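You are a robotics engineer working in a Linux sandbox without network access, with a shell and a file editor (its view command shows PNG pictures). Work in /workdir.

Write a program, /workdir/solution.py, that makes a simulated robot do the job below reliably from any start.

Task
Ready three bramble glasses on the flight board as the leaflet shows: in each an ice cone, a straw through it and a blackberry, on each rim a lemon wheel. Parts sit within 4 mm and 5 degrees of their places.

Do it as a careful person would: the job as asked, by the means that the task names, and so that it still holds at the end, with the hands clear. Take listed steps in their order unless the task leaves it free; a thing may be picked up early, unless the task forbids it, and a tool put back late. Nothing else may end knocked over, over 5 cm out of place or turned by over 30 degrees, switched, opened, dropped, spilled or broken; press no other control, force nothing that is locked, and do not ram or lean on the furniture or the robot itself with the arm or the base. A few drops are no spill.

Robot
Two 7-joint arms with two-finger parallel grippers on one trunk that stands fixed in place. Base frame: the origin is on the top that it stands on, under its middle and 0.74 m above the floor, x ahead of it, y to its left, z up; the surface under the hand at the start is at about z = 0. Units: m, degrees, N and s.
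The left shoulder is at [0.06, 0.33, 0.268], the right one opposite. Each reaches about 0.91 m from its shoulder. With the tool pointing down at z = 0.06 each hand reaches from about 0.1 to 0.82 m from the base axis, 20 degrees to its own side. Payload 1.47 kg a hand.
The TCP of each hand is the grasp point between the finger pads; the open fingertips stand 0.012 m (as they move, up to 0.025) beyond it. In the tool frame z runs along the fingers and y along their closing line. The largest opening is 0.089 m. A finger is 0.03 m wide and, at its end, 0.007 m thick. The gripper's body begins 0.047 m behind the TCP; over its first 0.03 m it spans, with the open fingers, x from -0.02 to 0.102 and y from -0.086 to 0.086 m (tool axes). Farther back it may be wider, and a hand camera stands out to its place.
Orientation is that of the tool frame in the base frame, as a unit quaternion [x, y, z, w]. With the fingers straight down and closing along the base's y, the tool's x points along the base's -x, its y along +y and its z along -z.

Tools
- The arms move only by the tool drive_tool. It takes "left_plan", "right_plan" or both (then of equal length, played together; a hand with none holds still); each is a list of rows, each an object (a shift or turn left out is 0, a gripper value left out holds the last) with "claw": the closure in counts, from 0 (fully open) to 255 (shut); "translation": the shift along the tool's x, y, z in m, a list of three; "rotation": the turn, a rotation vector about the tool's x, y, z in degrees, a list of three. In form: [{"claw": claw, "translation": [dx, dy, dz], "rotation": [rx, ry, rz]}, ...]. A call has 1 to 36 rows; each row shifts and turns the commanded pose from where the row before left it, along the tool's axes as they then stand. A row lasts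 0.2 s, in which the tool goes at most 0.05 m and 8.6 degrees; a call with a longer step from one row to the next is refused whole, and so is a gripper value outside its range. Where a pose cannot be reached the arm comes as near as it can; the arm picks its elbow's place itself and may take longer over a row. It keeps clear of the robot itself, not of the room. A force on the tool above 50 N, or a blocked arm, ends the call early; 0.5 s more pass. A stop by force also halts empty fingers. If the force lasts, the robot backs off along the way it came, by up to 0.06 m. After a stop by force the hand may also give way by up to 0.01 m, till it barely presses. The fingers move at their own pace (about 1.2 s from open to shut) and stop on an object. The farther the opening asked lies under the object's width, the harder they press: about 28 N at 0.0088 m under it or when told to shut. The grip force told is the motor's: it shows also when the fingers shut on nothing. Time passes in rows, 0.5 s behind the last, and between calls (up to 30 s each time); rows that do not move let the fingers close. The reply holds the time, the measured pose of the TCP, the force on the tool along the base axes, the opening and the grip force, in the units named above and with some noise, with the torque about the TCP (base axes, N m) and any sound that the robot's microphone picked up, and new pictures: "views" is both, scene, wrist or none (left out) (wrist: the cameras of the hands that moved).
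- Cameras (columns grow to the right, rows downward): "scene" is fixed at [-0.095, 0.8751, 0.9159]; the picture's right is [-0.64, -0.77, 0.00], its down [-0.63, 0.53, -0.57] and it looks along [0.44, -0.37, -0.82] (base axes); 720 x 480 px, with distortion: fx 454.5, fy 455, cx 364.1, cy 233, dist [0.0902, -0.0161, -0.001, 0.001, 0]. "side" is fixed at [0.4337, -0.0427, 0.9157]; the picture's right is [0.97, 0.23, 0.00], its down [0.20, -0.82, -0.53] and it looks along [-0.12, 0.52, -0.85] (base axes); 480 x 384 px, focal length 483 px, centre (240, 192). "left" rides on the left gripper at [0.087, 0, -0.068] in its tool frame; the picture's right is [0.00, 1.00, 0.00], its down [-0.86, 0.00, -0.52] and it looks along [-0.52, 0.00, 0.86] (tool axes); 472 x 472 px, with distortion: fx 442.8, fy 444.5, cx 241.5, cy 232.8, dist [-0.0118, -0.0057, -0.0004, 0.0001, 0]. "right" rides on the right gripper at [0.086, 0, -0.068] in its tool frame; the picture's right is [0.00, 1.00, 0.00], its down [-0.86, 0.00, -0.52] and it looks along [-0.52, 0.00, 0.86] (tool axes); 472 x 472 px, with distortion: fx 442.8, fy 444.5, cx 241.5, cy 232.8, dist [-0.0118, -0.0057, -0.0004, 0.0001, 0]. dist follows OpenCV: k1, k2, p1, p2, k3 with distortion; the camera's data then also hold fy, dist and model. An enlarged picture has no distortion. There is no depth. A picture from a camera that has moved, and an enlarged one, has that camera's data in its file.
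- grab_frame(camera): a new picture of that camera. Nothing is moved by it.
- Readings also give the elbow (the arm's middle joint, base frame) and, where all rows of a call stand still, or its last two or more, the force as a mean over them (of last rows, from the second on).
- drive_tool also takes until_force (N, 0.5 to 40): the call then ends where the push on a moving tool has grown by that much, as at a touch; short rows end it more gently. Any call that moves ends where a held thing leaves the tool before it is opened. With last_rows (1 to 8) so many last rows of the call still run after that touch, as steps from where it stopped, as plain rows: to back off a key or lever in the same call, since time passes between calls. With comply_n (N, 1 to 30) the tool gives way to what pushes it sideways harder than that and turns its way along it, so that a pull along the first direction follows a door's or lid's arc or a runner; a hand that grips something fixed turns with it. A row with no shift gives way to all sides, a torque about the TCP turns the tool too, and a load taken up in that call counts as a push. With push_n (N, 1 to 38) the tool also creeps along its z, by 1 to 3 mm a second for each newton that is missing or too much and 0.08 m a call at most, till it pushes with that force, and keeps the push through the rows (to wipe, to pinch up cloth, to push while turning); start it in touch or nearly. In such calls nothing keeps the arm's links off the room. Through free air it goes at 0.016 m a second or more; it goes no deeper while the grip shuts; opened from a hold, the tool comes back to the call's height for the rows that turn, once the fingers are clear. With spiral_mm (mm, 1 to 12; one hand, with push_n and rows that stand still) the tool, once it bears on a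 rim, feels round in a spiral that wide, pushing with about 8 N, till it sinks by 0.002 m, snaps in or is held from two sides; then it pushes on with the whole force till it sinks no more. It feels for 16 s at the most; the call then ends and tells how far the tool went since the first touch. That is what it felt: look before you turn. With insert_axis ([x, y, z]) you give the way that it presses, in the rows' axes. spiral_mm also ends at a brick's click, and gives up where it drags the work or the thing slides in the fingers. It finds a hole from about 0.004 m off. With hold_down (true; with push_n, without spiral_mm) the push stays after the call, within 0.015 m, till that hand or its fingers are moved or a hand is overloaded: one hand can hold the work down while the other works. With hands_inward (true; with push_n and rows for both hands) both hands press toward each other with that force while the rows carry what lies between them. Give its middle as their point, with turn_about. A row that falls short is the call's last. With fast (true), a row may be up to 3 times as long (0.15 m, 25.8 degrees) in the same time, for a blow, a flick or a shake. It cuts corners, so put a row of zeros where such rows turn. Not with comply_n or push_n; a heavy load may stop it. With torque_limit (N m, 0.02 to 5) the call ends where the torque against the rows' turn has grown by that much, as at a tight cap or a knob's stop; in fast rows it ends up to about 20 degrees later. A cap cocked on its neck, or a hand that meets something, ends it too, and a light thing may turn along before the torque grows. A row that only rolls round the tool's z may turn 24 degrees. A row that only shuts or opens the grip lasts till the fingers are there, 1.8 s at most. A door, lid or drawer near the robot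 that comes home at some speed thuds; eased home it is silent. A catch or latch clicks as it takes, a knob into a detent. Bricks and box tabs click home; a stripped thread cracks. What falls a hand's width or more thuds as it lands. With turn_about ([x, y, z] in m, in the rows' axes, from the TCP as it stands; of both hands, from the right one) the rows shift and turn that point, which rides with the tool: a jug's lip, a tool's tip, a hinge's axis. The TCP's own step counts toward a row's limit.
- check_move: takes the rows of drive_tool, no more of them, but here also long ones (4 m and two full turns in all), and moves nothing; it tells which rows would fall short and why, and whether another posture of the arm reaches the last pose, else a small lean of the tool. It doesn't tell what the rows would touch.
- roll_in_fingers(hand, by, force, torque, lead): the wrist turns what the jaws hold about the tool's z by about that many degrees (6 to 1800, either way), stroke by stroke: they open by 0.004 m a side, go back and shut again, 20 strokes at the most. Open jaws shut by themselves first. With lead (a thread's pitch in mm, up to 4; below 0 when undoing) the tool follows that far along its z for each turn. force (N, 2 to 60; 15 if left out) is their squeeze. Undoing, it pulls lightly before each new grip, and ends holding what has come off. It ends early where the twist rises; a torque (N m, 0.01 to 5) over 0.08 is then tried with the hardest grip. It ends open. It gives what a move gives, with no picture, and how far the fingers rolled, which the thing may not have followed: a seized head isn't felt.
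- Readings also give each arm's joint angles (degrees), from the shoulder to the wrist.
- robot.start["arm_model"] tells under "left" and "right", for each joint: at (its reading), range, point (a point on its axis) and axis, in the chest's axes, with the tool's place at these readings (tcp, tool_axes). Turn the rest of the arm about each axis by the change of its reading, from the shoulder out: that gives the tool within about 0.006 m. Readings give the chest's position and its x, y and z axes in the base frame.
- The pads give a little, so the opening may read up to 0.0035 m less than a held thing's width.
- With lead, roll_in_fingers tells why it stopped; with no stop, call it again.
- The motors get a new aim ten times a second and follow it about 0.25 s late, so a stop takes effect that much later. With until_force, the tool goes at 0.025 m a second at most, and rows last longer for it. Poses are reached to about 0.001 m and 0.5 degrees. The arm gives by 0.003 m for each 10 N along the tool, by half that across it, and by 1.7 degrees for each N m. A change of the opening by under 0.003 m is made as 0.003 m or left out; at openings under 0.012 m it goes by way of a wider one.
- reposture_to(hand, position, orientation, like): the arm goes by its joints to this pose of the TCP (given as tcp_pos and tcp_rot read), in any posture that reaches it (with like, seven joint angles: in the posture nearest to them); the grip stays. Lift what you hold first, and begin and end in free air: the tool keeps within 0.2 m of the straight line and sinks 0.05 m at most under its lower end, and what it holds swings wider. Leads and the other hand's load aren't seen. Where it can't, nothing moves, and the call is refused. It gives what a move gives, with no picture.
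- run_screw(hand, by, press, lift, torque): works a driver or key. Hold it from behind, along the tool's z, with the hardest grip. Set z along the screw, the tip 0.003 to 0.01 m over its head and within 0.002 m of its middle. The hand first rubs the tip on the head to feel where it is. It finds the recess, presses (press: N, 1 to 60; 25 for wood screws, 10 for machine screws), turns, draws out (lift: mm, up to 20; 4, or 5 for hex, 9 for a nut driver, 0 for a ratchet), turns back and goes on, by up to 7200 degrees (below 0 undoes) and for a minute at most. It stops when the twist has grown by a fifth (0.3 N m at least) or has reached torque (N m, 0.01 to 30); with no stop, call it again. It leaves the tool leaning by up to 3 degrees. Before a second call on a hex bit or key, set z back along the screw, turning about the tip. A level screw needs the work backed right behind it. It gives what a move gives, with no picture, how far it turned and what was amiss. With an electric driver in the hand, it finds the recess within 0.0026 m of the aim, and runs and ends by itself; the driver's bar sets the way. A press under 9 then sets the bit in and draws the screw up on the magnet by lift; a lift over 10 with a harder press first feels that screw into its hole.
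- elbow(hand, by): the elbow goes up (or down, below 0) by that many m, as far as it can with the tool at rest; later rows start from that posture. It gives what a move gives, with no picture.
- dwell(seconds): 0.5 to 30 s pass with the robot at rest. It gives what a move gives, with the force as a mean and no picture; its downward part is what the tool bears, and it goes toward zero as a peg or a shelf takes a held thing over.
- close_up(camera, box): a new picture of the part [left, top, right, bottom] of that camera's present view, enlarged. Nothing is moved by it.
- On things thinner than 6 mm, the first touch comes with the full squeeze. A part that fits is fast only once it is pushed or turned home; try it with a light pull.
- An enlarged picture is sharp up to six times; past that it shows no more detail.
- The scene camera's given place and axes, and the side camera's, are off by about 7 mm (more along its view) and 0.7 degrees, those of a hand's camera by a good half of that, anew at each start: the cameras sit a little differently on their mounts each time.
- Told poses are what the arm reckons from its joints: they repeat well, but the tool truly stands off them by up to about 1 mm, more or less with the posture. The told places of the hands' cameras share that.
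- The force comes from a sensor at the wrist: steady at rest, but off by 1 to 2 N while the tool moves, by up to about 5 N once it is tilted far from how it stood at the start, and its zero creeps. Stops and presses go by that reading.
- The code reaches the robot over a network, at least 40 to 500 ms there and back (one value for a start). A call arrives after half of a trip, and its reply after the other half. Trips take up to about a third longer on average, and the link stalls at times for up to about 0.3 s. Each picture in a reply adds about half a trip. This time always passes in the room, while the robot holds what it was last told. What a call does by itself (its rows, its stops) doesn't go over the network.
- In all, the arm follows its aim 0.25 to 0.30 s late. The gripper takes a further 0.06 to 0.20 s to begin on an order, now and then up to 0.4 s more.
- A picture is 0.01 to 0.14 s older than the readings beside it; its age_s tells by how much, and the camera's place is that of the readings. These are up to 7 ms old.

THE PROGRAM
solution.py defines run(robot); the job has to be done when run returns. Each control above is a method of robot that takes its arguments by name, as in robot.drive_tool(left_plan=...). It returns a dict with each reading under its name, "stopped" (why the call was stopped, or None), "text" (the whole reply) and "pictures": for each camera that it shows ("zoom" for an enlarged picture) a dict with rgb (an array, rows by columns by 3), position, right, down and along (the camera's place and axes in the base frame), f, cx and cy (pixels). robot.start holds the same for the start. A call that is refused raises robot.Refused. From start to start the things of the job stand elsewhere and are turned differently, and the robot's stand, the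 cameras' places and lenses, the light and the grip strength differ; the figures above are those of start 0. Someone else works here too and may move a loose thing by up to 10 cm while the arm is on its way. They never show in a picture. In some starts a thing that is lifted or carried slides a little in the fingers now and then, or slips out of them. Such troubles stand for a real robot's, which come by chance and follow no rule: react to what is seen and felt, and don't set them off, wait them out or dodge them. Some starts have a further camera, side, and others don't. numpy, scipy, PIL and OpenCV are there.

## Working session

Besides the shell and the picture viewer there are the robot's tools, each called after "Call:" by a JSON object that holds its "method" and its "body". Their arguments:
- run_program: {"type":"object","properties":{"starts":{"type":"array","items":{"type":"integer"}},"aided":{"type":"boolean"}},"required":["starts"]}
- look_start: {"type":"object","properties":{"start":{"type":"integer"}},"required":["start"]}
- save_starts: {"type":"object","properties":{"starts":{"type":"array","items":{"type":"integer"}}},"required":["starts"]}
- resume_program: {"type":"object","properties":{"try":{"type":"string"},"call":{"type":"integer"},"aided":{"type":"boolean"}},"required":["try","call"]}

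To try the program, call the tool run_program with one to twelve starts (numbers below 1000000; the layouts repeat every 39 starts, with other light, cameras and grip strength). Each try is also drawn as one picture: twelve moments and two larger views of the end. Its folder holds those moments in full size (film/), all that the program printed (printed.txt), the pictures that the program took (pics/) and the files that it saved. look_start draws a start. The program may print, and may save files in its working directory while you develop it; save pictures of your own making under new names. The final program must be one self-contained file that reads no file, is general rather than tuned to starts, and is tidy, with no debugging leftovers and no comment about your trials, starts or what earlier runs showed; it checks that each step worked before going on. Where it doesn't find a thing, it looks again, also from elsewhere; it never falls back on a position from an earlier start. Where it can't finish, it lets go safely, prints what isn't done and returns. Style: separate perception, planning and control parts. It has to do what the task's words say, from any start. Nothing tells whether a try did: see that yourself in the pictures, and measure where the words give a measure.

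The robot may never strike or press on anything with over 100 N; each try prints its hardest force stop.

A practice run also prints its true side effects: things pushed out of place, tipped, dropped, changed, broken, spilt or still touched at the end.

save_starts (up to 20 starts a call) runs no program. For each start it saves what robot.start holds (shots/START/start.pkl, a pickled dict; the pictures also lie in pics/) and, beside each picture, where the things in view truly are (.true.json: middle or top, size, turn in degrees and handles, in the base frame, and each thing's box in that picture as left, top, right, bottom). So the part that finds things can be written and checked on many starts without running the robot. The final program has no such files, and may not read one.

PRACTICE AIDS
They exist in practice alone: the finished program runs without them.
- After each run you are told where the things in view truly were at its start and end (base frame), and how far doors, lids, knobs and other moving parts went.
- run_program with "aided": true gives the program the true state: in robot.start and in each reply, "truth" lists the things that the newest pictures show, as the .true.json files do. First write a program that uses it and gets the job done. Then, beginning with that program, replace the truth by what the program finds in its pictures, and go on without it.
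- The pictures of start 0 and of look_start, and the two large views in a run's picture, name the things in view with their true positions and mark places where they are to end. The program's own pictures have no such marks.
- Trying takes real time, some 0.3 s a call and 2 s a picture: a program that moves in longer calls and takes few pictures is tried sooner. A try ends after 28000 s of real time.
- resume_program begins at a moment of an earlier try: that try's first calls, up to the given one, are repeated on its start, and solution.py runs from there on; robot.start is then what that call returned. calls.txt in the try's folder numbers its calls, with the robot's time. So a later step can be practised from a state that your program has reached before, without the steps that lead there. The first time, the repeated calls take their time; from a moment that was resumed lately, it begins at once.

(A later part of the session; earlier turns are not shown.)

```bash
cd /workdir && cat parts/35_handling.py parts/40_control.py
```

```text
@dataclass(frozen=True)
class Grip:
    """How the fingers take a kind of part."""
    height: float       # of the point that the pads cover, in the part's frame
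    bite: float         # how far the fingertips reach past that point
    wide: float         # the opening on the way in
    asks: tuple         # the openings to ask for, one after the other, till the squeeze is enough
    squeeze: float      # in N
    holds: tuple        # the least and the greatest opening at which the fingers rest on the part
    loose: float        # the opening that lets go
    rises: tuple        # over the pick, from where the hand looks at the part: first and last
    descents: tuple     # over the place, likewise
    leans: tuple        # in degrees, the preferred one first
    aside: float = 0.0  # leaning fingers shift by this times the lean's sine, to keep their lower corners high


GRIPS = {
    GLASS: Grip(0.032, 0.012, FULL_OPENING, (0.07,), 10, (0.075, 0.084), FULL_OPENING, (0.11, 0.04), (0.11, 0.015),
                (0, -15, -30, 15, -42, 30)),
    CONE: Grip(0.040, 0.013, 0.05, (0.0,), 10, (0.022, 0.036), 0.036, (0.11, 0.035), (0.1, 0.012),
               (0, -15, 15, -30, 30)),
    STRAW: Grip(0.065, 0.015, 0.026, (0.0052, 0.0045, 0.0045, 0.0045), 2, (0.005, 0.0075), 0.016, (0.085, 0.04),
                (0.135, 0.108), (0, 15, -15)),
    WHEEL: Grip(0.0055, 0.0, 0.024, (0.007,) + (0.0063,) * 6, 1.2, (0.0064, 0.009), 0.014, (0.09, 0.028), (0.06, 0.028),
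                (0, -15, 15, -30, 30, 45, -45)),
    BERRY: Grip(0.0, 0.004, 0.036, (), 0.45, (0.0165, 0.0229), 0.026, (0.09, 0.028), (0.06, 0.012),
                (0, -15, 15, -30, 30, 45, -45), aside=0.014),
}
LYING_GRIPS = {
    **GRIPS,
    GLASS: replace(GRIPS[GLASS], height=0.026, bite=0.006, holds=(0.073, 0.084), leans=(40, 30, -55, -70)),
    CONE: replace(GRIPS[CONE], height=0.025, bite=0.008, wide=0.06, holds=(0.022, 0.044), loose=0.052,
                  leans=(40, 30, -55, -70)),
    STRAW: replace(GRIPS[STRAW], height=0.06, bite=0.012, leans=(0, -15, 15, -35, 35, -50, -60, 45, -70)),
    WHEEL: Grip(0.0, 0.0015, 0.0575, (), 1.0, (0.039, 0.0445), 0.052, (0.09, 0.028), (), (35, 40, 30), aside=-0.0223),
}   # a lying wheel is taken by its rind, between the fingers' lower corners
WHEEL_ROLLS = np.radians(sorted(range(-165, 181, 15), key=abs))
CONE_TIP = Grip(0.0472, 0.001, 0.0285, (0.0,), 5, (0.019, 0.027), 0.0285, (0.085, 0.015), (), (0, -15, 15, -30, 30, 45, -45))


def grip_of(part):
    return (LYING_GRIPS if part.lying else GRIPS)[part.kind]


def grasp_of(grip, turn, lean):
    """The tool's pose in the part's frame."""
    rot = tool_axes(turn, lean)
    offset = [-grip.aside * np.sin(lean), 0, grip.bite - fingertip_reach(np.mean(grip.holds))]
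    return Pose(grip.height * UP + rot @ offset, rot)


def like_turns(kind):
    """Turns about its own z after which a part of this kind is the same as before."""
    step = {WHEEL: np.pi, BERRY: np.pi, CONE: CONE_FLAT}.get(kind, np.radians(15))
    return step * np.arange(round(2 * np.pi / step))


@dataclass
class Target:
    """Where a part is to go: in the glass with this axis, the leaflet's long axis lying at the bearing `yaw`."""
    kind: Kind
    axis: np.ndarray
    yaw: float

    def poses(self):
        """A berry slides to the middle of the cone's flat that it falls on, so one flat is to face its place."""
        kind, direction = self.kind, self.yaw + (BERRY if self.kind is CONE else self.kind).bearing
        pos = at_height(self.axis, kind.final_height) + kind.offset * heading(direction)
        if kind is BERRY:
            return [Pose(pos, rot_z(direction + turn) @ rot_x(roll))       # it rolls as it falls, so any roll will do
                    for roll in np.radians([0, -15, 15, -30, 30, -45, 45, -60, 60]) for turn in (np.pi / 2, -np.pi / 2)]
        return [standing(pos, direction + turn) for turn in like_turns(kind)]

    def release(self, pose, grasp):
        """The tool's pose at which the part is let go.

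        The fingers do not fit between cone and glass: they come as low as they can, and a berry drops the last bit."""
        tool = pose @ grasp
        if self.kind is not BERRY:
            return tool
        grip, margin = GRIPS[BERRY], 0.0018
        outline = ([(x, 0) for x in np.linspace(-0.015, 0.015, 13)]
                   + [(x, back) for x in (-0.015, 0.015) for back in np.linspace(0, 0.02, 11)])
        points = tool.apply([[x, side * y, fingertip_reach(grip.holds[1]) - back] for x, back in outline
                             for y in (grip.holds[1] / 2 - 0.001, grip.loose / 2 + 0.008) for side in (-1, 1)])
        radii = np.linalg.norm((points - self.axis)[:, :2], axis=1)
        flank = np.interp(radii - margin, [CONE_TOP_RADIUS, CONE_FOOT_RADIUS], CONE.final_height + CONE_SOLID[[-1, 0], 2])
        floor = np.where(radii > RIM_RADIUS - LIP_RADIUS - margin, RIM_HEIGHT + margin, flank)
        return tool.shifted((floor - points[:, 2]).max() * UP)

    def stands(self, grasp):
        stands = []
        for pose in self.poses():
            if (pose @ grasp).rot[2, 2] < (-0.3 if self.kind is STRAW else -0.6):
                tool = self.release(pose, grasp)
                drop = tool.pos[2] - (pose @ grasp).pos[2]
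                cost = 200 * max(drop - 0.025, 0) + 4 * max(tool.rot[2, 0] - 0.1, 0) * (self.kind is STRAW)
                stands.append(Stand(tool.rot, [tool.pos + GRIPS[self.kind].descents[0] * UP, tool.pos], cost, note=pose))
        return stands


@dataclass
class Spots:
    """Poses in which a part may be set down for the time being; the more upright, the better."""
    kind: Kind
    poses: list

    def stands(self, grasp):
        tools = [pose @ grasp for pose in self.poses]
        return [Stand(tool.rot, [tool.pos + GRIPS[self.kind].rises[0] * UP, tool.pos], 2 * pose.tilt, note=pose)
                for pose, tool in zip(self.poses, tools) if tool.rot[2, 2] < -0.3 and abs(tool.rot[2, 1]) < 0.2]


def upright_grasps(part):
    """For each lean of the fingers, the grasps that the part's symmetry allows."""
    grip, turns = GRIPS[part.kind], like_turns(part.kind) + np.pi / 2 * (part.kind is BERRY)
    return [[grasp_of(grip, turn, lean) for turn in turns] for lean in np.radians(grip.leans)]


def fallen_grasps(part):
    """Grasps from the side of the part's top, with the closing line level and the fingertips just clear of the ground.

    A wheel can be gripped from any side, and then be rolled upright step by step."""
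    kind, grip, grasps = part.kind, grip_of(part), []
    ground = part.pose.apply(SOLIDS[kind])[:, 2].min() + 0.0008
    corners = [[x, 0, fingertip_reach(np.mean(grip.holds))] for x in (-0.015, 0.015)]
    if kind is WHEEL:
        rolls, leans, turn = WHEEL_ROLLS, grip.leans if part.lying else [0], np.pi / 2 * part.lying
    else:
        rolls, leans, turn = [0.0], grip.leans, bearing(part.pose.rot[2])
    for roll, lean, side in product(rolls, np.radians(leans), (0, np.pi)):
        tool = Pose(part.pos, part.pose.rot @ rot_y(roll)) @ grasp_of(grip, turn + side, lean)
        if tool.rot[2, 2] < -0.45 and (abs(tool.rot[2, 1]) < 0.15 or not part.lying):
            grasps.append([part.pose.inverse() @ tool.shifted(max(ground - tool.apply(corners)[:, 2].min(), 0) * UP)])
    return grasps


def pick_stands(part, grasps):
    tools = [part.pose @ grasp for grasp in grasps]
    return [Stand(tool.rot, [tool.pos + GRIPS[part.kind].rises[0] * UP, tool.pos], note=grasp)
            for grasp, tool in zip(grasps, tools)]


def plan_pick(part, target, pick_space, place_space, now):
    """Stands to take the part from, such that it can be brought to the target afterwards; the best first."""
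    grip, options = grip_of(part), []
    for rank, grasps in enumerate(upright_grasps(part) if part.upright else fallen_grasps(part)):
        penalty = 0.2 * rank
        if options and options[0].cost < penalty + 1.2:
            break
        picks = best_stands(pick_space, pick_stands(part, grasps), hand_balls(grip.wide), now)
        if not picks:
            continue
        places = best_stands(place_space, target.stands(picks[0].note), hand_balls(grip.loose), picks[0].posture, count=1)
        options += [replace(pick, cost=pick.cost + place.cost + penalty) for pick in picks for place in places]
        options.sort(key=lambda stand: stand.cost)
    return options


def plan_feel(cone, space, now):
    """Stands from which the hand can grip a cone and turn to and fro round it; the more upright, the better it feels."""
    balls = hand_balls(GRIPS[CONE].wide)
    balls = np.vstack([np.c_[balls[:, :3] @ rot_z(turn * CONE_FLAT), balls[:, 3]] for turn in (-0.4, 0.4)])
    stands = [replace(stand, cost=10 * stand.note.rot[2, 0] ** 2)
              for grasps in upright_grasps(cone) for stand in pick_stands(cone, grasps)]
    return best_stands(space, stands, balls, now)


def cone_tip_stands(cone, direction):
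    """Stands to pinch a cone's top from, round its straw, with the jaws closing along this bearing."""
    frame, stands = standing(cone.pos, direction), []
    for turn in (np.pi / 2, -np.pi / 2):
        for lean in np.radians(CONE_TIP.leans):
            tool = frame @ grasp_of(CONE_TIP, turn, lean)
            stands.append(Stand(tool.rot, [tool.pos + CONE_TIP.rises[0] * UP, tool.pos], cost=abs(lean) + max(lean, 0)))
    return stands


def plan_parking(space, now, busy):
    """Stands that keep an arm high, near its shoulder, and as far as can be from the space over the busy places."""
    side, hand, outward = space.side, hand_balls(FULL_OPENING), np.sign(SHOULDER[space.side][1])
    q = np.concatenate([postures(side, SHOULDER[side] + radius * heading(angle) + rise * UP, tool_axes(angle + turn))[::3]
                        for angle in outward * np.radians([75, 50, 25, 10, 0]) for radius in (0.3, 0.24)
                        for rise in (0.1, 0.2) for turn in np.arange(4) * np.pi / 2])
    gap = space.gap(q, hand)
    q, gap = q[gap > 0], gap[gap > 0]
    centres, radii = arm_balls(side, q, hand)
    leeway = np.mean([np.minimum(post_gaps(centres, radii, np.array([[*place[:2], 0, 0.55]])), 0.3) for place in busy], 0)
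    cost = awkwardness(side, q, now) + tightness(gap) - 15 * leeway
    return [Stand(None, [], posture=q[k]) for k in np.argsort(cost)[:40:5]]


def look_stands(point, distances, slants, turns, toward=None):
    """Stands from which the camera looks at the point, standing off the vertical by `slants` toward `turns`."""
    stands = []
    for rank, distance in enumerate(distances):
        for slant in slants:
            for turn in turns:
                rot = tool_axes(turn, slant - CAMERA_SLANT)
                along = rot @ [-np.sin(CAMERA_SLANT), 0, np.cos(CAMERA_SLANT)]
                place = point - distance * along - rot @ CAMERA_IN_TOOL
                cost = 0.5 * rank + 2 * abs(slant - slants[0]) + (0 if toward is None else 2 - 2 * np.cos(turn - toward))
                stands.append(Stand(rot, [place], cost))
    return stands


# ======================================================================================
# Control: one arm with its gripper and camera
# ======================================================================================

class Setback(Exception):
    """A step did not go as planned."""


class NoWay(Setback):
    """The arm cannot get to the work."""

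    def __init__(self):
        super().__init__("the arm finds no way there")


class Refusal(Setback):
    """The robot has refused a call; nothing has moved."""


class Dropped(Setback):
    """The held part has left the fingers."""

    def __init__(self):
        super().__init__("a part has slipped out of the fingers")


class Missing(Setback):
    """A thing is not where it was believed to be."""

    def __init__(self, kind, part=None):
        super().__init__(f"a {kind.name} was not found")
        self.kind, self.part = kind, part


class Rig:
    """The robot and its newest readings."""

    def __init__(self, robot):
        self.robot, self.reply = robot, robot.start

    def call(self, control, **arguments):
        try:
            reply = getattr(self.robot, control)(**arguments)
        except self.robot.Refused as refusal:
            raise Refusal(f"{control} was refused: {refusal}") from None
        self.reply = {**self.reply, **reply}
        if "left the tool" in (reply.get("stopped") or ""):
            raise Dropped
        return reply


class Hand:
    MAX_ROWS, ROW_TIME = 36, 0.2

    def __init__(self, rig, side):
        self.rig, self.side = rig, side
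        self.camera = Camera()

    def reading(self, name):
        return np.array(self.rig.reply[f"{self.side}_{name}"], float)

    @property
    def pos(self):
        return self.reading("tcp_pos")

    @property
    def rot(self):
        return Rotation.from_quat(self.reading("tcp_rot")).as_matrix()

    @property
    def pose(self):
        return Pose(self.pos, self.rot)

    @property
    def posture(self):
        return np.radians(self.reading("joint angles"))

    @property
    def opening(self):
        return float(self.reading("opening"))

    @property
    def squeeze(self):
        return float(self.reading("finger_force"))

    def drive(self, rows, **options):
        """Plays the rows; returns why they were stopped, or None."""
        for first in range(0, len(rows), self.MAX_ROWS):
            plan = {f"{self.side}_plan": rows[first:first + self.MAX_ROWS]}
            stopped = self.rig.call("drive_tool", **plan, **options)["stopped"]
            if stopped:
                return stopped
        return None

    def rows_through(self, poses, speed):
        """Rows along straight lines through the poses, easing in and out of each."""
        rows, pos, rot = [], self.pos, self.rot
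        for goal, goal_rot in poses:
            shift, turn = goal - pos, rotvec_of(rot.T @ goal_rot)
            count = int(np.ceil(max(np.linalg.norm(shift) / (speed * self.ROW_TIME), np.linalg.norm(turn) / 0.13, 1)))
            shares = np.r_[0.5, np.ones(count - 1), 0.5] if count > 1 else np.ones(1)
            for share in shares / shares.sum():
                rows.append({"translation": (share * shift @ rot).tolist(),
                             "rotation": np.degrees(share * turn).tolist()})
                rot = rot @ matrix_of(share * turn)
            pos = goal
        return rows

    def move_through(self, poses, speed=0.15):
        stopped = self.drive(self.rows_through(poses, speed))
        if stopped:
            raise Setback(f"the {self.side} hand was stopped: {stopped}")

    def move(self, pos, rot=None, speed=0.15):
        self.move_through([(pos, self.rot if rot is None else rot)], speed)

    def settle_at(self, pos, rot, speed=0.1):
        """Moves, and trims what is left of the error."""
        for _ in range(3):
            self.move(pos, rot, speed)
            if np.linalg.norm(self.pos - pos) < 0.0003 and np.linalg.norm(rotvec_of(self.rot.T @ rot)) < 0.002:
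                return
        if np.linalg.norm(self.pos - pos) > 0.002:
            raise Setback(f"the {self.side} hand does not reach its aim")

    def settle_finely(self, pos, rot, direction):
        """The joints come to rest only at steps, which are about a millimetre at the tool.

        This tries one such rest after the other, till the error along the direction is small."""
        rng = np.random.default_rng(0)
        for count in range(20):
            error = self.pos - pos
            if abs(error @ direction) < 0.0001 + 0.00001 * count and np.linalg.norm(error) < 0.0009:
                return
            self.move(pos + np.cross(direction, rng.uniform(-0.0005, 0.0005, 3)), rot @ rot_z(rng.uniform(-0.01, 0.01)), 0.02)

    def feel_toward(self, pos, force, speed=0.02):
        """Moves till the push on the tool has grown by `force`; tells whether it has."""
        return bool(self.drive(self.rows_through([(pos, self.rot)], speed), until_force=force))

    def bearing_side(self, depth):
        """Presses the load lightly on what it has touched, about `depth` under the TCP, and lifts it clear again.

        Returns the level direction in which the point of touch lies."""
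        pos, force, moment = self.pos, self.reading("wrist_force"), self.reading("moment")
        self.move(pos - 0.0015 * UP, speed=0.01)
        force, moment = self.reading("wrist_force") - force, self.reading("moment") - moment
        self.move(pos + 0.002 * UP, speed=0.02)
        return unit(np.cross(UP, moment + depth * np.cross(UP, force)) + 1e-9)

    @staticmethod
    def claw(opening):
        return float(255 * (1 - np.clip(opening / FULL_OPENING, 0, 1)))

    def holds(self, grip):
        """Whether the fingers squeeze something of the right width."""
        return grip.holds[0] < self.opening < grip.holds[1] + 0.001 and self.squeeze > grip.squeeze / 2

    def set_opening(self, opening):
        self.drive([{"claw": self.claw(opening)}])
        return self.opening

    def close_on(self, asks, enough):
        """Asks for one opening after the other till the squeeze is enough, so that soft parts are not dented."""
        for count, ask in enumerate(asks):
            if count:
                self.set_opening(max(ask + 0.006, 0.013))   # small changes of the opening are not carried out
            self.set_opening(ask)
            if self.squeeze >= enough:
                return

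    def close_gently(self, narrowest, widest, enough):
        """Closes on a soft part whose width lies between these two.

        The jaws come to rest only at steps a millimetre apart, and press hard on a thing that is a whole step wider.
        So each try goes to a step just under the last opening that was too wide; where none lies, the jaws are
        turned round in mid-stroke, which shifts the steps."""
        step, wide, too_wide = 0.001, widest + 0.013, widest
        for _ in range(60):
            rests = np.array([self.set_opening(wide - less) for less in (0.001, 0.005, 0.009, 0.004)])
            phase = np.angle(np.exp(2j * np.pi * rests / step).mean()) / (2 * np.pi)
            aim = step * (np.floor(too_wide / step - 0.2 - phase) + phase)
            if aim > too_wide - 0.75 * step:
                self.set_opening(aim + 0.35 * step)
                if self.squeeze >= enough or aim < narrowest:
                    return
                too_wide = aim
            self.drive([{"claw": self.claw(wide - 0.01 * (k % 2 == 0)), "translation": [0, 0, 0.0002 * (-1) ** k]}
                        for k in range(6)])

    def reposture(self, posture):
        origins, axes = link_frames(self.side, posture)
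        reply = self.rig.call("reposture_to", hand=self.side, position=origins[6].tolist(),
                              orientation=Rotation.from_matrix(axes[6]).as_quat().tolist(),
                              like=np.degrees(posture).tolist())
        if reply["stopped"]:
            raise Setback(f"the {self.side} arm was stopped: {reply['stopped']}")

    def can_reach(self, poses):
        rows = self.rows_through(poses, 0.2)[:self.MAX_ROWS]
        return "fall short" not in self.rig.call("check_move", **{f"{self.side}_plan": rows})["text"]

    def view(self):
        picture = self.rig.call("grab_frame", camera=self.side)["pictures"][self.side]
        return View(self.camera, picture, self.pose, self.opening)


class Arm:
    """Takes a hand from stand to stand, clear of everything that the scene knows of."""

    def __init__(self, hand, other, scene):
        self.hand, self.other, self.scene = hand, other, scene

    def space(self, without=(), other_posture=None):
        other_posture = self.other.posture if other_posture is None else other_posture
        centres, radii = arm_balls(self.other.side, other_posture[None], hand_balls(self.other.opening))
        return Space(self.hand.side, self.scene.room, self.scene.posts(without), np.c_[centres[0], radii])

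    def travel(self, stands, load=None):
        """Goes to the first of the stands that there is a way to, and returns it. `load` is the held Part."""
        hand, balls = self.hand, hand_balls(self.hand.opening)
        if load:
            balls = np.vstack([balls, Part(load.kind, hand.pose.inverse() @ load.pose).balls()])
        for stand in stands:
            upright = hand.rot.T @ UP
            level = load and load.kind is not BERRY and (stand.rot @ upright)[2] > np.cos(LEANING)
            route = plan_route(self.space([load]), hand.posture, stand.posture, balls, upright if level else None)
            if route is None:
                continue
            try:
                for goal in route:
                    for posture in hops(hand.side, hand.posture, goal):
                        self.hop(posture, balls, load)
            except Refusal:
                continue
            if len(stand.path) < 2 or hand.can_reach([(place, stand.rot) for place in stand.path]):
                return stand
        raise NoWay

    def hop(self, posture, balls, load):
        """A short move by the joints. Close to its own body the robot takes it only as rows, where it picks the
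        elbow's way itself; so that way is foreseen and checked."""
        hand = self.hand
        try:
            hand.reposture(posture)
        except Refusal:
            origins, axes = link_frames(hand.side, np.linspace(hand.posture, posture, 4)[1:])
            poses, path = list(zip(origins[:, 6], axes[:, 6])), [hand.posture]
            for pos, rot in poses:
                path += list(follow(hand.side, path[-1][None], pos[None], rot[None], 6)[:, 0])
            clear = self.space([load]).gap(np.array(path[3:]), balls).min() > 0 and np.abs(path[-1] - posture).max() < 0.2
            if not clear or not hand.can_reach(poses):
                raise
            hand.move_through(poses)

    def go_to_best(self, stands, opening=None, without=(), load=None):
        balls = hand_balls(opening or self.hand.opening)
        return self.travel(best_stands(self.space(without), stands, balls, self.hand.posture), load)

    @cached_property
    def parking(self):
        """Stands out of the other arm's way, the best first."""
        places = [part.pos for part in self.scene.stock] + 3 * [station.seat for station in self.scene.stations]
        busy = [place for place in places if level_distance(place, SHOULDER[self.other.side]) < 0.75]
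        return plan_parking(self.space(), self.hand.posture, busy or [(0.3, 0.0), (0.3, -0.3)])

    def park(self):
        self.travel(self.parking)

    def look_at(self, point, distances, slants=(0.0, 0.25, 0.5), toward=None, unlike=None):
        """A view of the point, if possible from the bearing `toward`; with `unlike`, from another side than that view."""
        turns = np.radians(np.arange(0.0, 360, 30))
        if unlike:
            turns = turns[np.cos(turns - bearing(unlike.tool.rot[:, 0])) < 0.3]
        self.go_to_best(look_stands(np.asarray(point, float), distances, slants, turns, toward))
        return self.hand.view()
```

```bash
cd /workdir && sed -n 1,360p parts/50_job.py
```

```text
# ======================================================================================
# The job: getting to know the table
# ======================================================================================

TABLE = ((-0.05, -0.55), (0.68, 1.08))      # corners of the stretch that is searched
LEAST_BOARD_SCORE = 0.6


class Scout:
    """Looks round with the hand camera and keeps the scene up to date."""

    def __init__(self, arm):
        self.arm, self.hand, self.scene, self.room = arm, arm.hand, arm.scene, arm.scene.room
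        self.oriented = False       # whether the camera's errors are known

    def survey(self):
        scene, camera = self.scene, self.hand.camera
        views = self.find_wall() + self.sweep()
        learn_wood(camera, views)
        self.room.measure(views)
        scene.set_board(Part(BOARD, self.find_board(views)))
        glasses = [Part(GLASS, standing(place))
                   for score, place in search(GLASS, views, Grid(*TABLE), GLASS.stock_height, 0.005)[:3] if score > 0.3]
        round_board = self.look_round_board()
        calibrate(camera, views + round_board, [scene.board] + glasses, scene.hiding)
        for kind in KINDS:
            guesses = find_standing(kind, views, Grid(*TABLE), self.room)
            self.take_stock(kind, [part.pos for part in guesses])
        self.room.clutter_y = min([part.pos[1] for part in scene.stock]
                                  + [station.seat[1] for station in scene.stations]) - 0.06
        for glass in scene.stocked(GLASS)[:1]:
            close = self.look_twice(at_height(glass.pos, GLASS_HEIGHT), 0.2)
            calibrate(camera, views + round_board + close, [scene.board] + scene.stocked(GLASS), scene.hiding)
        self.oriented = True

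    def orient(self):
        """Gets to know this camera by what the other one has found."""
        scene, views = self.scene, self.look_round_board()
        views += self.look_twice(at_height(scene.board.pos, RIM_HEIGHT), 0.24)
        if not views:
            raise NoWay
        learn_wood(self.hand.camera, views)
        calibrate(self.hand.camera, views, [scene.board] + scene.placed(GLASS), scene.hiding)
        self.oriented = True

    def find_wall(self):
        """Looks to the left, farther and farther, till the table is seen to end."""
        centres, radii = arm_balls(self.hand.side, self.hand.posture[None], hand_balls(self.hand.opening))
        self.room.wall_y = max(self.room.wall_y, (centres[0, :, 1] + radii).max() + 0.015)
        views = []
        for _ in range(4):
            before = self.room.wall_y
            views.append(self.arm.look_at((0.3, min(before + 0.12, 0.9), 0), (0.55, 0.6), (0.55, 0.7)))
            learn_wood(self.hand.camera, views)
            self.room.measure(views)
            if self.room.wall_y < before + 0.03:
                break
        return views

    def spots(self, pitch):
        """Places all over the stretch of table where the job's things may be, in the order of a sweep."""
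        xs = np.linspace(0.18, 0.42, round(0.24 / pitch) + 1)
        ys = self.room.wall_y - 0.16 - np.arange(0, 0.73, pitch)
        return [np.array([x, y, 0.0]) for row, y in enumerate(ys) for x in xs[::(-1) ** row]]

    def sweep(self, distance=0.48):
        views = []
        for spot in self.spots(0.24):
            with suppress(Setback):
                views.append(self.arm.look_at(spot, (distance, distance + 0.06)))
        return views

    def find_board(self, views):
        for distance in (0.42, 0.54, None):
            score, pose = search_board(views, Grid(*TABLE, 0.004)) if views else (0, None)
            if score > LEAST_BOARD_SCORE:
                return pose
            if distance:
                views = self.sweep(distance)
        raise Missing(BOARD)

    def find_board_again(self):
        board = self.scene.board
        views = self.look_twice(board.pos, 0.5)
        found = self.find_board(views)
        found = standing(found.pos, board.pose.yaw + wrap(found.yaw - board.pose.yaw, np.pi))
        views += self.look_twice(found.pos, 0.4)
        self.scene.move_board(fit_standing(Part(BOARD, found), views, 0.005).pose)

    def look_round_board(self):
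        """Views of the board from several sides and heights."""
        middle = (self.scene.board.pos + self.scene.stations[-1].seat) / 2
        outward, views = bearing(middle - SHOULDER[self.hand.side]), []
        for turn, height, lean in ((-110, 0.22, 0), (0, 0.22, 0), (110, 0.22, 0), (45, 0.14, -20), (-45, 0.3, -20)):
            stands = [Stand(tool_axes(outward + np.radians(turn + off), np.radians(lean)), [middle + (height + up) * UP],
                            cost=abs(off) / 30 + 10 * up) for off in (0, -20, 20, -40, 40) for up in (0, 0.05, 0.1)]
            with suppress(Setback):
                self.arm.go_to_best(stands)
                views.append(self.hand.view())
        return views

    def look_twice(self, spot, distance, slants=(0.3, 0.15, 0.5), sides=(None, None)):
        """Views of the spot from two sides, or as many as the arm can get."""
        views = []
        for side in sides:
            with suppress(Setback):
                views.append(self.arm.look_at(spot, distance * np.array([1, 1.2, 1.45]), slants, side, *views))
        return views

    def take_stock(self, kind, guesses, fallen=False):
        """Finds the parts of this kind that are not on the board, looking at the guessed places first.

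        What does not show plainly from two sides is looked at again, and counts only if nothing better turns up."""
        scene, sure, doubtful, visited = self.scene, [], [], []
        wanted, spots = len(scene.stations) - len(scene.placed(kind)), guesses + self.spots(0.18)

        def new(place, parts=(), places=()):
            return all(level_distance(place, other) > APART[kind] for other in [part.pos for part in parts] + list(places))

        while spots and len(sure) < wanted:
            spot = spots.pop(0)
            if not new(spot, sure, visited):
                continue
            visited.append(spot)
            views = self.look_twice(at_height(spot, kind.stock_height), 0.33)
            around = spot[:2] - 0.2, spot[:2] + 0.2
            for part in find_loose(kind, views, Grid(*around), self.room):
                if not new(part.pos, sure + scene.placed(kind)):
                    continue
                if plain_in_all(part, views):
                    sure.append(part)
                elif new(part.pos, places=scene.empty_places):
                    doubtful.insert(0, part)
                    spots.insert(0, part.pos)
            if fallen and views and len(sure) < wanted:
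                for part in find_fallen(kind, views, Grid(*around, 0.004), self.room):
                    if len(sure) < wanted and new(part.pos, sure + scene.placed(kind)) and self.examine(part):
                        (sure if new(part.pos, sure, scene.empty_places) else doubtful).insert(0, part)
        for part in doubtful:
            sure += [part] * new(part.pos, sure)
        scene.stock = [part for part in scene.stock if part.kind is not kind] + sure[:wanted]

    def examine(self, part):
        """Measures a fallen part from close by; tells whether it is really there."""
        slants, sides = (0.45, 0.3, 0.15), (None, None)
        if part.kind is WHEEL and not part.lying:
            slants, sides = (0.8, 0.6, 0.45), part.pose.yaw + np.array([1, -1]) * np.pi / 2
        views = self.look_twice(part.pos, 0.17 + 0.8 * part.kind.height, slants, sides)
        if len(views) < 2:
            return False
        fit = fit_fallen(part, [view.among(self.scene.hiding(part)) for view in views])
        part.pose = with_slot(fit.pose, views) if part.kind is WHEEL else fit.pose
        return fit.shown > 0.5 and fit.quality > least_fallen_quality(part)

    def inspect(self, station, kinds):
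        """Measures these parts of the station from two sides, and from farther off if one does not show.

        Heights are counted from the glass's rim. Returns the parts that were not seen."""
        scene, glass = self.scene, station.parts[GLASS]
        unseen = [station.parts[kind] for kind in kinds]
        side = scene.yaw + kinds[-1].bearing
        sides = (side - 1.1, side + 1.1) if kinds[-1].offset else (None, None)
        for distance, slants in ((0.22, (0.45, 0.3, 0.6)), (0.28, (0.3, 0.15, 0.7))):
            views = self.look_twice(at_height(station.seat, 0.11), distance, slants, sides)

            def measured(fit_of, part):
                return fit_of(part, [view.among(scene.hiding(part)) for view in views], 0.003)

            board = measured(fit_standing, scene.board) if GLASS in kinds else None
            if board and board.confirms(BOARD):
                scene.move_board(board.pose)
            rim = measured(fit_freely, glass)
            if not rim.confirms(GLASS):
                continue
            level = 0.0 if glass in unseen else GLASS.final_height - rim.pose.pos[2]
            glass.pose = rim.pose.shifted(level * UP)
            for part in list(unseen):
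                fit = rim if part is glass else measured(fit_freely, part)
                if fit.confirms(part.kind):
                    part.pose = fit.pose.shifted(level * UP)
                    unseen.remove(part)
            if not unseen:
                break
        return unseen


# ======================================================================================
# The job: taking a part and putting it in its place
# ======================================================================================

class Handler:
    """Takes parts up and puts them down, looking and feeling at each stage."""

    def __init__(self, arm):
        self.arm, self.hand, self.scene = arm, arm.hand, arm.scene
        self.load = None        # the held part
        self.held = None        # its pose in the tool frame
        self.grip = None        # how it is held
        self.origin = None      # its pose before it was taken
        self.skews = []         # how far sideways of the jaws' middle the camera has seen gripped cones

    def hover(self, tool, height):
        self.hand.settle_at(tool.pos + height * UP, tool.rot)

    def sight(self, part, spread, view):
        """Measures where a resting part stands; tells whether the view has shown it.

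        A flat line of sight tells little of the distance, so a small change of that is not believed."""
        slant = view.slant(part.pose.apply(part.kind.height / 2 * UP))
        if part.kind is GLASS and slant > STEEP_ENOUGH:
            return False
        others = self.scene.hiding(part) + ([self.load] if self.load else [])
        fit = fit_standing(part, [view.among(others)], spread)
        if fit.refutes(part.kind):
            raise Missing(part.kind, part)
        if not fit.confirms(part.kind):
            return False
        if part is self.scene.board:
            self.scene.move_board(fit.pose)
        else:
            shift, toward = fit.pose.pos - part.pos, heading(bearing(view.eye().pos - part.pos))
            doubt = ramp(slant, 0.7, 0.95) * (part.kind is not STRAW and np.linalg.norm(shift) < 0.007)
            part.pose = fit.pose.shifted(-doubt * (shift @ toward) * toward)
        return True

    def sight_load(self, view):
        """Measures how the held part sits in the fingers now."""
        load = self.load
        load.pose = view.tool @ self.held
        fit = fit_held(load, view.among(self.scene.hiding(load)))
        if fit.confirms(load.kind):
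            load.pose, self.held = fit.pose, view.tool.inverse() @ fit.pose
        elif not self.hand.holds(self.grip):
            raise Dropped

    def close(self, grip):
        """Closes the fingers; tells whether they hold something of the right width."""
        if grip.asks:
            self.hand.close_on(grip.asks, grip.squeeze)
        else:
            self.hand.close_gently(*grip.holds, grip.squeeze)
        return self.hand.holds(grip)

    def approach(self, part, stands):
        """Brings the open fingers round the part from the first stand that can be reached; returns that grasp.

        For a lying part they feel for the ground, and come back by as much as they will lengthen in closing."""
        hand, grip = self.hand, grip_of(part)
        hand.set_opening(grip.wide)
        grasp, seen = self.arm.travel(stands).note, part.lying
        for rise in grip.rises:
            self.hover(part.pose @ grasp, rise)
            seen |= self.sight(part, 0.0015 if seen else 0.003, hand.view())
        if not seen:
            raise Missing(part.kind, part)
        tool = part.pose @ grasp
        self.hover(tool, grip.rises[-1])
        growth = (fingertip_reach(grip.wide) - fingertip_reach(np.mean(grip.holds))) * tool.rot[2, 2]
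        if hand.feel_toward(tool.pos - 0.002 * UP * (part.lying and part.kind is STRAW), 3):
            if hand.pos[2] > tool.pos[2] + (0.01 if part.lying else 0.004):
                raise Missing(part.kind, part)
            hand.move(hand.pos + (0.0005 + growth) * UP, speed=0.02)
        return grasp

    def feel_flats(self, cone, space):
        """A cone's flats do not show in pictures, but the jaws close farthest where they lie on two of them."""
        hand, grip, turns, widths = self.hand, GRIPS[CONE], [], []
        grasp = self.approach(cone, plan_feel(cone, space, hand.posture))
        for turn in (np.arange(6) - 2.5) / 6 * CONE_FLAT:
            tool = Pose(cone.pos, rot_z(turn) @ cone.pose.rot) @ grasp
            hand.move(tool.pos, tool.rot)
            if not self.close(grip):
                raise Missing(CONE, cone)
            turns.append(turn + rotvec_of(hand.rot @ tool.rot.T)[2])
            widths.append(hand.opening + 2 * CONE_TAPER * (hand.pos[2] - tool.pos[2]))
            hand.set_opening(grip.loose)
        flat = flat_of(np.array(turns), np.array(widths), np.arccos(-grasp.rot[2, 2]))
        cone.pose, cone.felt = Pose(cone.pos, rot_z(flat) @ cone.pose.rot), True
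        hand.move(hand.pos + grip.rises[0] * UP, (cone.pose @ grasp).rot, 0.1)

    def take(self, part, target, obstacles):
        """Picks the part up in such a way that it can be brought to the target."""
        hand, kind, grip = self.hand, part.kind, grip_of(part)
        spaces = [replace(self.arm.space(), posts=posts) for posts in obstacles]
        if kind is CONE and part.upright and not part.felt:
            self.feel_flats(part, spaces[0])
        self.approach(part, plan_pick(part, target, *spaces, hand.posture))
        if not self.close(grip):
            raise Missing(kind, part)
        pose = part.pose
        if part.upright:
            view = hand.view().among(self.scene.hiding(part))
            fit = fit_gripped(part, view)
            pose = fit.pose if fit.confirms(kind) else pose
            if kind is CONE:
                self.learn_skew(part, view)
        self.scene.forget(part)
        self.load, self.grip, self.origin, self.held = part, grip, part.pose, hand.pose.inverse() @ pose
        hand.move(hand.pos + grip.rises[0] * UP, speed=0.1)
        self.sight_load(hand.view())

    def put(self, station):
        """Puts the load in its place. If it slips out over that, it may well have fallen into place."""
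        part, kind = self.load, self.load.kind
        stands = self.scene.target(kind, station).stands(self.held.inverse())
        chosen = self.arm.go_to_best(stands, self.grip.loose, station.receivers(kind), part).note

        def place():
            return min(self.scene.target(kind, station).poses(), key=lambda pose: np.linalg.norm(pose.rot - chosen.rot))

        with suppress(Dropped):
            self.insert(station.base(kind), lambda: self.scene.target(kind, station).release(place(), self.held.inverse()))
        part.pose, station.parts[kind] = place(), part
        self.let_go(self.grip.loose, 0.07)

    def insert(self, base, goal):
        """Brings the load down into or onto its base. `goal` gives the tool's pose there, by the newest measures."""
        hand, kind, descents = self.hand, self.load.kind, self.grip.descents
        for trial in (0, 0.0015, -0.0015):
            view = hand.view()
            self.sight_load(view)
            self.sight(base, 0.0025, view)
            self.hover(goal(), descents[-1])
            view = hand.view()
            self.sight_load(view)
            if kind is not GLASS:
                self.sight(base, 0.001, view)
            if self.lower(goal().shifted(trial * grip_axes(view.tool)[0])):
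                return
            hand.move(at_height(hand.pos, goal().pos[2] + descents[0]), speed=0.1)
        raise Setback(f"a {kind.name} does not go into its place")

    def lower(self, tool):
        """Lowers the load from just over its place till it rests; tells whether it has gone all the way."""
        hand, kind = self.hand, self.load.kind
        self.hover(tool, GRIPS[kind].descents[-1])
        if kind is GLASS:
            return self.seat_glass(tool)
        if kind is BERRY:
            hand.feel_toward(tool.pos + 0.001 * UP, 3, 0.015)
            if hand.pos[2] < tool.pos[2] + 0.004:
                hand.settle_finely(tool.pos, tool.rot, tool.rot[:, 1])
            return hand.pos[2] < tool.pos[2] + 0.004
        if not hand.feel_toward(tool.pos - 0.006 * UP, 3, 0.015) and kind is CONE:
            return False
        if kind is CONE and hand.pos[2] < tool.pos[2] + 0.006:
            hand.settle_at(at_height(tool.pos, hand.pos[2] + 0.0003), tool.rot, 0.02)
        return hand.pos[2] < tool.pos[2] + 0.006

    def seat_glass(self, tool):
        """A carried glass hangs a little askew, so its foot may land on the seat's edge, or in the seat but off centre."""
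        hand, aim, (along, across) = self.hand, tool.pos, grip_axes(tool)
        seated, step = aim[2] + 0.004, 0.0
        for _ in range(9):
            if not hand.feel_toward(aim - 0.006 * UP, 3, 0.015):
                return False
            if hand.pos[2] < seated:
                break
            seated = max(seated, hand.pos[2] - 0.005)
            side = hand.bearing_side(hand.pos[2] - BOARD_TOP)
```

```bash
cd /workdir && sed -n 360,700p parts/50_job.py
```

```text
            side = hand.bearing_side(hand.pos[2] - BOARD_TOP)
            step = -np.sign(side @ along) * (0.0025 if step * (side @ along) <= 0 else 0.0014)
            aim = aim + step * along - 0.0008 * (side @ across) * across
            hand.move(at_height(aim, hand.pos[2]), speed=0.02)
        else:
            return False
        place = tool @ self.held
        hand.set_opening(GRIPS[GLASS].loose)
        fit = fit_gripped(Part(GLASS, place.shifted(aim - tool.pos)), hand.view())
        error = fit.pose.pos - place.pos
        if fit.confirms(GLASS) and np.linalg.norm(error) > 0.0007 and self.close(GRIPS[GLASS]):
            aim = at_height(tool.pos + along * ((hand.pos - error - tool.pos) @ along), hand.pos[2])
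            hand.move_through([(hand.pos + 0.002 * UP, tool.rot), (aim + 0.002 * UP, tool.rot)], 0.02)
            hand.feel_toward(aim - 0.003 * UP, 3, 0.015)
        return True

    def let_go(self, opening, rise):
        self.hand.set_opening(opening)
        self.load = None
        self.hand.move(self.hand.pos + rise * UP, speed=0.1)

    def set_down(self, spots):
        """Stands the load on one of the spots, where it counts as stock again."""
        hand, part, grip = self.hand, self.load, self.grip
        part.pose = hand.pose @ self.held
        pose = self.arm.go_to_best(spots.stands(self.held.inverse()), grip.loose, load=part).note
        self.sight_load(hand.view())
        tool = pose @ self.held.inverse()
        self.hover(tool, grip.rises[-1])
        hand.feel_toward(tool.pos - 0.0015 * UP, 3)
        part.pose = pose
        self.scene.stock.append(part)
        self.let_go(grip.loose, grip.rises[0])

    def put_back(self):
        """Sets the load down where it came from, or else on the bare table."""
        try:
            self.set_down(Spots(self.load.kind, [self.origin]))
        except NoWay:
            self.set_down(self.scene.clearing(self.load))

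    def abandon(self):
        """The last resort: lowers the load till it touches something, and lets go."""
        self.hand.feel_toward(at_height(self.hand.pos, 0.025), 3)
        self.let_go(self.grip.wide, 0.1)

    def shift_cone(self, station, shift, earlier=None):
        """Pinches a cone's top with the jaws' middle off by `shift`, so that they draw it there; returns the stand.

        The arm repeats itself better than the camera measures, so a shift can go on from an earlier one's stand."""
        hand, cone = self.hand, station.parts[CONE]
        hand.set_opening(CONE_TIP.wide + 2 * np.linalg.norm(shift))
        if earlier:
            stand, tool = self.arm.travel([earlier]), earlier.note.shifted(shift)
            self.hover(tool, CONE_TIP.rises[-1])
        else:
            close_by = [part for part in station.parts.values() if part.kind is not STRAW]
            stand = self.arm.go_to_best(cone_tip_stands(cone, bearing(shift)), without=close_by)
            grasp = standing(cone.pos).inverse() @ Pose(stand.path[-1], stand.rot)
            self.hover(standing(cone.pos) @ grasp, CONE_TIP.rises[-1])
            if not self.sight(cone, 0.001, hand.view()):
                raise Missing(CONE, cone)
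            tool = standing(cone.pos + shift - self.skew * stand.rot[:, 1]) @ grasp
        if not hand.feel_toward(tool.pos, 3):
            hand.settle_finely(tool.pos, tool.rot, tool.rot[:, 1])
            tool = Pose(hand.pos, tool.rot)
            if self.close(CONE_TIP):
                self.learn_skew(cone, hand.view())
        self.let_go(CONE_TIP.loose, CONE_TIP.rises[0])
        return replace(stand, note=tool)

    def learn_skew(self, cone, view):
        """The jaws centre what they hold, so a cone in them tells how far the camera's reckoning is off sideways."""
        fit = fit_gripped(cone, view)
        if fit.confirms(CONE):
            self.skews.append(view.tool.inverse().apply(fit.pose.apply(CONE_HEIGHT / 2 * UP))[1])

    @property
    def skew(self):
        return np.median(self.skews) if self.skews else 0.0


# ======================================================================================
# The job: its steps, their checks, and what is done after a setback
# ======================================================================================

CLOSE_ENOUGH = {GLASS: 0.0045, CONE: 0.002, STRAW: 0.0035, WHEEL: 0.003, BERRY: 0.002}


class Worker:
    """One arm, with its ways to look and to handle."""

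    def __init__(self, hand, other, scene):
        self.hand, self.arm = hand, Arm(hand, other, scene)
        self.scout, self.handler = Scout(self.arm), Handler(self.arm)

    def effort(self, part, target, obstacles, other):
        """How hard it would be to bring the part to its target past these obstacles, with the other worker parked."""
        space = self.arm.space(other_posture=other.arm.parking[0].posture)
        options = plan_pick(part, target, *(replace(space, posts=posts) for posts in obstacles), self.hand.posture)
        return options[0].cost + 10 * part.baffled.count(self.hand.side) if options else np.inf


class Job:
    ATTEMPTS = 12               # at one step, its checks included
    EASY, CHANGE = 2.5, 1.0     # efforts: of a step that is not worth a change of arms, and of such a change

    def __init__(self, robot):
        rig, self.scene = Rig(robot), Scene()
        left, right = Hand(rig, "left"), Hand(rig, "right")
        self.workers = Worker(left, right, self.scene), Worker(right, left, self.scene)
        self.worker, self.idle = self.workers       # one is at work, the other is parked
        self.attempts = Counter()

    def run(self):
        self.idle.arm.park()
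        self.worker.scout.survey()
        self.scene.direction = min((0.0, np.pi), key=self.garnish_effort)
        self.work()
        self.review()
        self.work()

    def garnish_effort(self, direction):
        """How hard the garnish would be to place with the leaflet's long axis in this direction."""
        scene = self.scene
        total, yaw = 0.0, scene.board.pose.yaw + direction
        for kind, station in product((WHEEL, BERRY), scene.stations):
            part = self.choose(kind, station)
            if part is None:
                continue
            built = [Part(k, Target(k, s.seat, yaw).poses()[0]).posts() for s in scene.stations
                     for k in KINDS[:KINDS.index(kind)] if s is not station or k not in (GLASS, CONE)]
            posts = np.vstack(built + [p.posts() for p in scene.stocked(WHEEL) + scene.stocked(BERRY) if p is not part])
            total += min(30, *(worker.effort(part, Target(kind, station.seat, yaw), (posts, posts), idle)
                               for worker, idle in (self.workers, self.workers[::-1])))
        return total

    def choose(self, kind, station):
        """The nearest part in stock; one that has fallen or is hard to get at waits till the last."""
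        return min(self.scene.stocked(kind), default=None,
                   key=lambda part: (len(part.baffled) // 2, not part.upright, level_distance(part.pos, station.seat)))

    def next_step(self):
        return next(((kind, station) for kind, station in product(KINDS, self.scene.stations)
                     if station.awaits(kind) and self.attempts[kind, station] < self.ATTEMPTS), None)

    def work(self):
        """Always works at the first step, in the leaflet's order, that has not been seen to be done."""
        for kind, station in iter(self.next_step, None):
            self.attempts[kind, station] += 1
            part = station.parts.get(kind) or self.choose(kind, station)
            try:
                if part is None:
                    self.search(kind, [])
                    self.attempts[kind, station] += 0 if self.scene.stocked(kind) else self.ATTEMPTS // 2
                elif kind in station.parts and self.check(part, station):
                    part.checked = True
                elif self.attempts[kind, station] < self.ATTEMPTS:
                    self.bring(part, station)
            except Setback as setback:
                self.recover(setback, part, station)

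    def change_arms(self):
        self.worker.arm.park()
        self.worker, self.idle = self.idle, self.worker

    def assign(self, part, target, obstacles):
        """Gives the work to the arm that has it easiest; tells whether one of them can do it at all."""
        effort = self.worker.effort(part, target, obstacles, self.idle)
        if effort > self.EASY and self.idle.effort(part, target, obstacles, self.worker) + self.CHANGE < effort:
            self.change_arms()
        elif effort == np.inf:
            return False
        if not self.worker.scout.oriented:
            self.worker.scout.orient()
        return True

    def bring(self, part, station):
        """Takes the part to its place; or to a clearing, if it needs a new grip before it can go there."""
        target, obstacles = self.scene.target(part.kind, station), self.scene.obstacles(part, station)
        direct = part.kind is STRAW or not part.lying and len(part.baffled) < 2
        if direct and self.assign(part, target, obstacles):
            self.worker.handler.take(part, target, obstacles)
            self.worker.handler.put(station)
            return
        spots, obstacles = self.scene.clearing(part), (obstacles[0], self.scene.posts([part]))
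        if part.kind is STRAW or not self.assign(part, spots, obstacles):
            raise NoWay
        self.worker.handler.take(part, spots, obstacles)
        self.worker.handler.set_down(spots)
        part.baffled.clear()

    def check(self, part, station):
        """Measures a placed part and does its fine work; tells whether it can stay where it is."""
        kind = part.kind
        if part in self.worker.scout.inspect(station, [CONE, kind] if kind in (STRAW, BERRY) else [kind]):
            raise Missing(kind, part)
        if kind is BERRY:
            self.let_berry_down(station)
            return True
        shift, angle = self.scene.misfit(part, station)
        allowed = CLOSE_ENOUGH[kind] + 0.0002 * max(self.attempts[kind, station] - 2, 0)
        good = np.linalg.norm(shift) < allowed and angle < 1.4 * ANGLE_TOLERANCE
        if good and kind is STRAW and BERRY not in station.parts:
            self.true_cone(station)
        return good

    def true_cone(self, station):
        """A berry's height hangs on the cone's place, to a fraction of a millimetre."""
        for _ in range(4):
            error = at_height(self.scene.misfit(station.parts[CONE], station)[0], 0)
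            if abs(error @ heading(self.scene.yaw + BERRY.bearing)) < 0.0005 and np.linalg.norm(error) < 0.0012:
                return
            self.worker.handler.shift_cone(station, -error)
            self.worker.scout.inspect(station, [STRAW, CONE])

    def let_berry_down(self, station):
        """Draws the cone away from a berry that sits too high; by the next pair of flats, clear of the lemon wheel.

        A berry cannot be raised again, so the first and least exact draw stops short."""
        away, pinch = heading(self.scene.yaw + BERRY.bearing + np.pi + CONE_FLAT), None
        for _ in range(5):
            excess = self.scene.misfit(station.parts[BERRY], station)[0][2]
            if excess < CLOSE_ENOUGH[BERRY]:
                return
            sink = excess - (0.0003 if pinch else 0.9 * CLOSE_ENOUGH[BERRY])
            pinch = self.worker.handler.shift_cone(station, sink / WEDGE_RATIO / np.cos(CONE_FLAT) * away, pinch)
            if station.parts[BERRY] in self.worker.scout.inspect(station, [CONE, BERRY]):
                return

    def recover(self, setback, part, station):
        """Deals with a setback, and with those that come up in doing so."""
        for _ in range(4):
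            try:
                self.free_hand(isinstance(setback, Dropped))
                if isinstance(setback, NoWay) and part:
                    self.try_otherwise(part)
                elif isinstance(setback, Missing) and setback.part is not part:
                    self.find_station_again(station)
                elif isinstance(setback, (Missing, Dropped)) and part:
                    self.find_again(part)
                return
            except Setback as latest:
                setback = latest
        if self.worker.handler.load:
            raise setback

    def free_hand(self, dropped):
        handler, hand = self.worker.handler, self.worker.hand
        if handler.load and not dropped:
            handler.put_back()
            return
        if handler.load:
            handler.load.pose = hand.pose @ handler.held
        handler.let_go(max(hand.opening + 0.01 * (hand.squeeze > 0.3), 0.016), 0.03)

    def try_otherwise(self, part):
        """After an arm has found no way: the other arm is to try, and a lying straw by its other end."""
        part.baffled.append(self.worker.hand.side)
        if part.kind is STRAW and part.lying:
            part.pose = Pose(part.pos, part.pose.rot @ rot_x(np.pi))
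        elif part in self.scene.placed():
            self.change_arms()
            if not self.worker.scout.oriented:
                self.worker.scout.orient()

    def find_station_again(self, station):
        """What was to receive a part is not where it was: the board may have been moved."""
        scout = self.worker.scout
        scout.find_board_again()
        if GLASS in station.parts:
            for part in scout.inspect(station, [kind for kind in (GLASS, CONE) if kind in station.parts]):
                self.scene.forget(part)

    def find_again(self, part):
        """Looks for a part where it was last believed to be, and back along the way it was carried."""
        origin = self.worker.handler.origin
        guesses = [part.pos]
        if part in self.scene.stock:
            self.scene.empty_places.append(part.pos)
        elif origin:
            guesses += [origin.pos, (origin.pos + part.pos) / 2]
        self.scene.forget(part)
        self.search(part.kind, guesses)

    def search(self, kind, guesses):
        """Takes stock anew, with the arm that overlooks the job's side of the table."""
        if self.worker is not self.workers[0]:
            self.change_arms()
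        self.worker.scout.take_stock(kind, guesses + [part.pos for part in self.scene.stocked(kind)], fallen=True)

    def review(self):
        """Looks at each finished glass once more, in case later work has disturbed it."""
        for station in self.scene.stations:
            kinds = [kind for kind in (CONE, STRAW, WHEEL) if kind in station.parts]
            unseen = self.worker.scout.inspect(station, kinds) if kinds else []
            for part in (station.parts[kind] for kind in kinds):
                part.checked &= part not in unseen and self.within_tolerance(part, station)

    def within_tolerance(self, part, station):
        shift, angle = self.scene.misfit(part, station)
        return np.linalg.norm(shift) < TOLERANCE and (part.kind is BERRY or angle < 1.4 * ANGLE_TOLERANCE)

    def withdraw(self):
        """Lets go of what is still held, and takes the hand away."""
        with suppress(Setback):
            if self.worker.handler.load:
                self.worker.handler.abandon()
        with suppress(Setback):
            self.worker.arm.park()

    def undone(self):
        """What is not done, in words."""
        if not self.scene.stations:
            return ["everything"]
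        lines = []
        for (number, station), kind in product(enumerate(self.scene.stations, 1), KINDS):
            part = station.parts.get(kind)
            if part is None:
                lines.append(f"the {kind.name} of seat {number} is missing")
            elif not part.checked or not self.within_tolerance(part, station):
                lines.append(f"the {kind.name} of seat {number} is not seen to be in its place")
        return lines


def run(robot):
    job = Job(robot)
    try:
        job.run()
    except Exception as error:      # whatever it is, the hand must not be left holding something
        print(f"Stopped early: {error}.")
    job.withdraw()
    undone = job.undone()
    print(f"Not done: {'; '.join(undone)}." if undone else "All three glasses are ready.")
```

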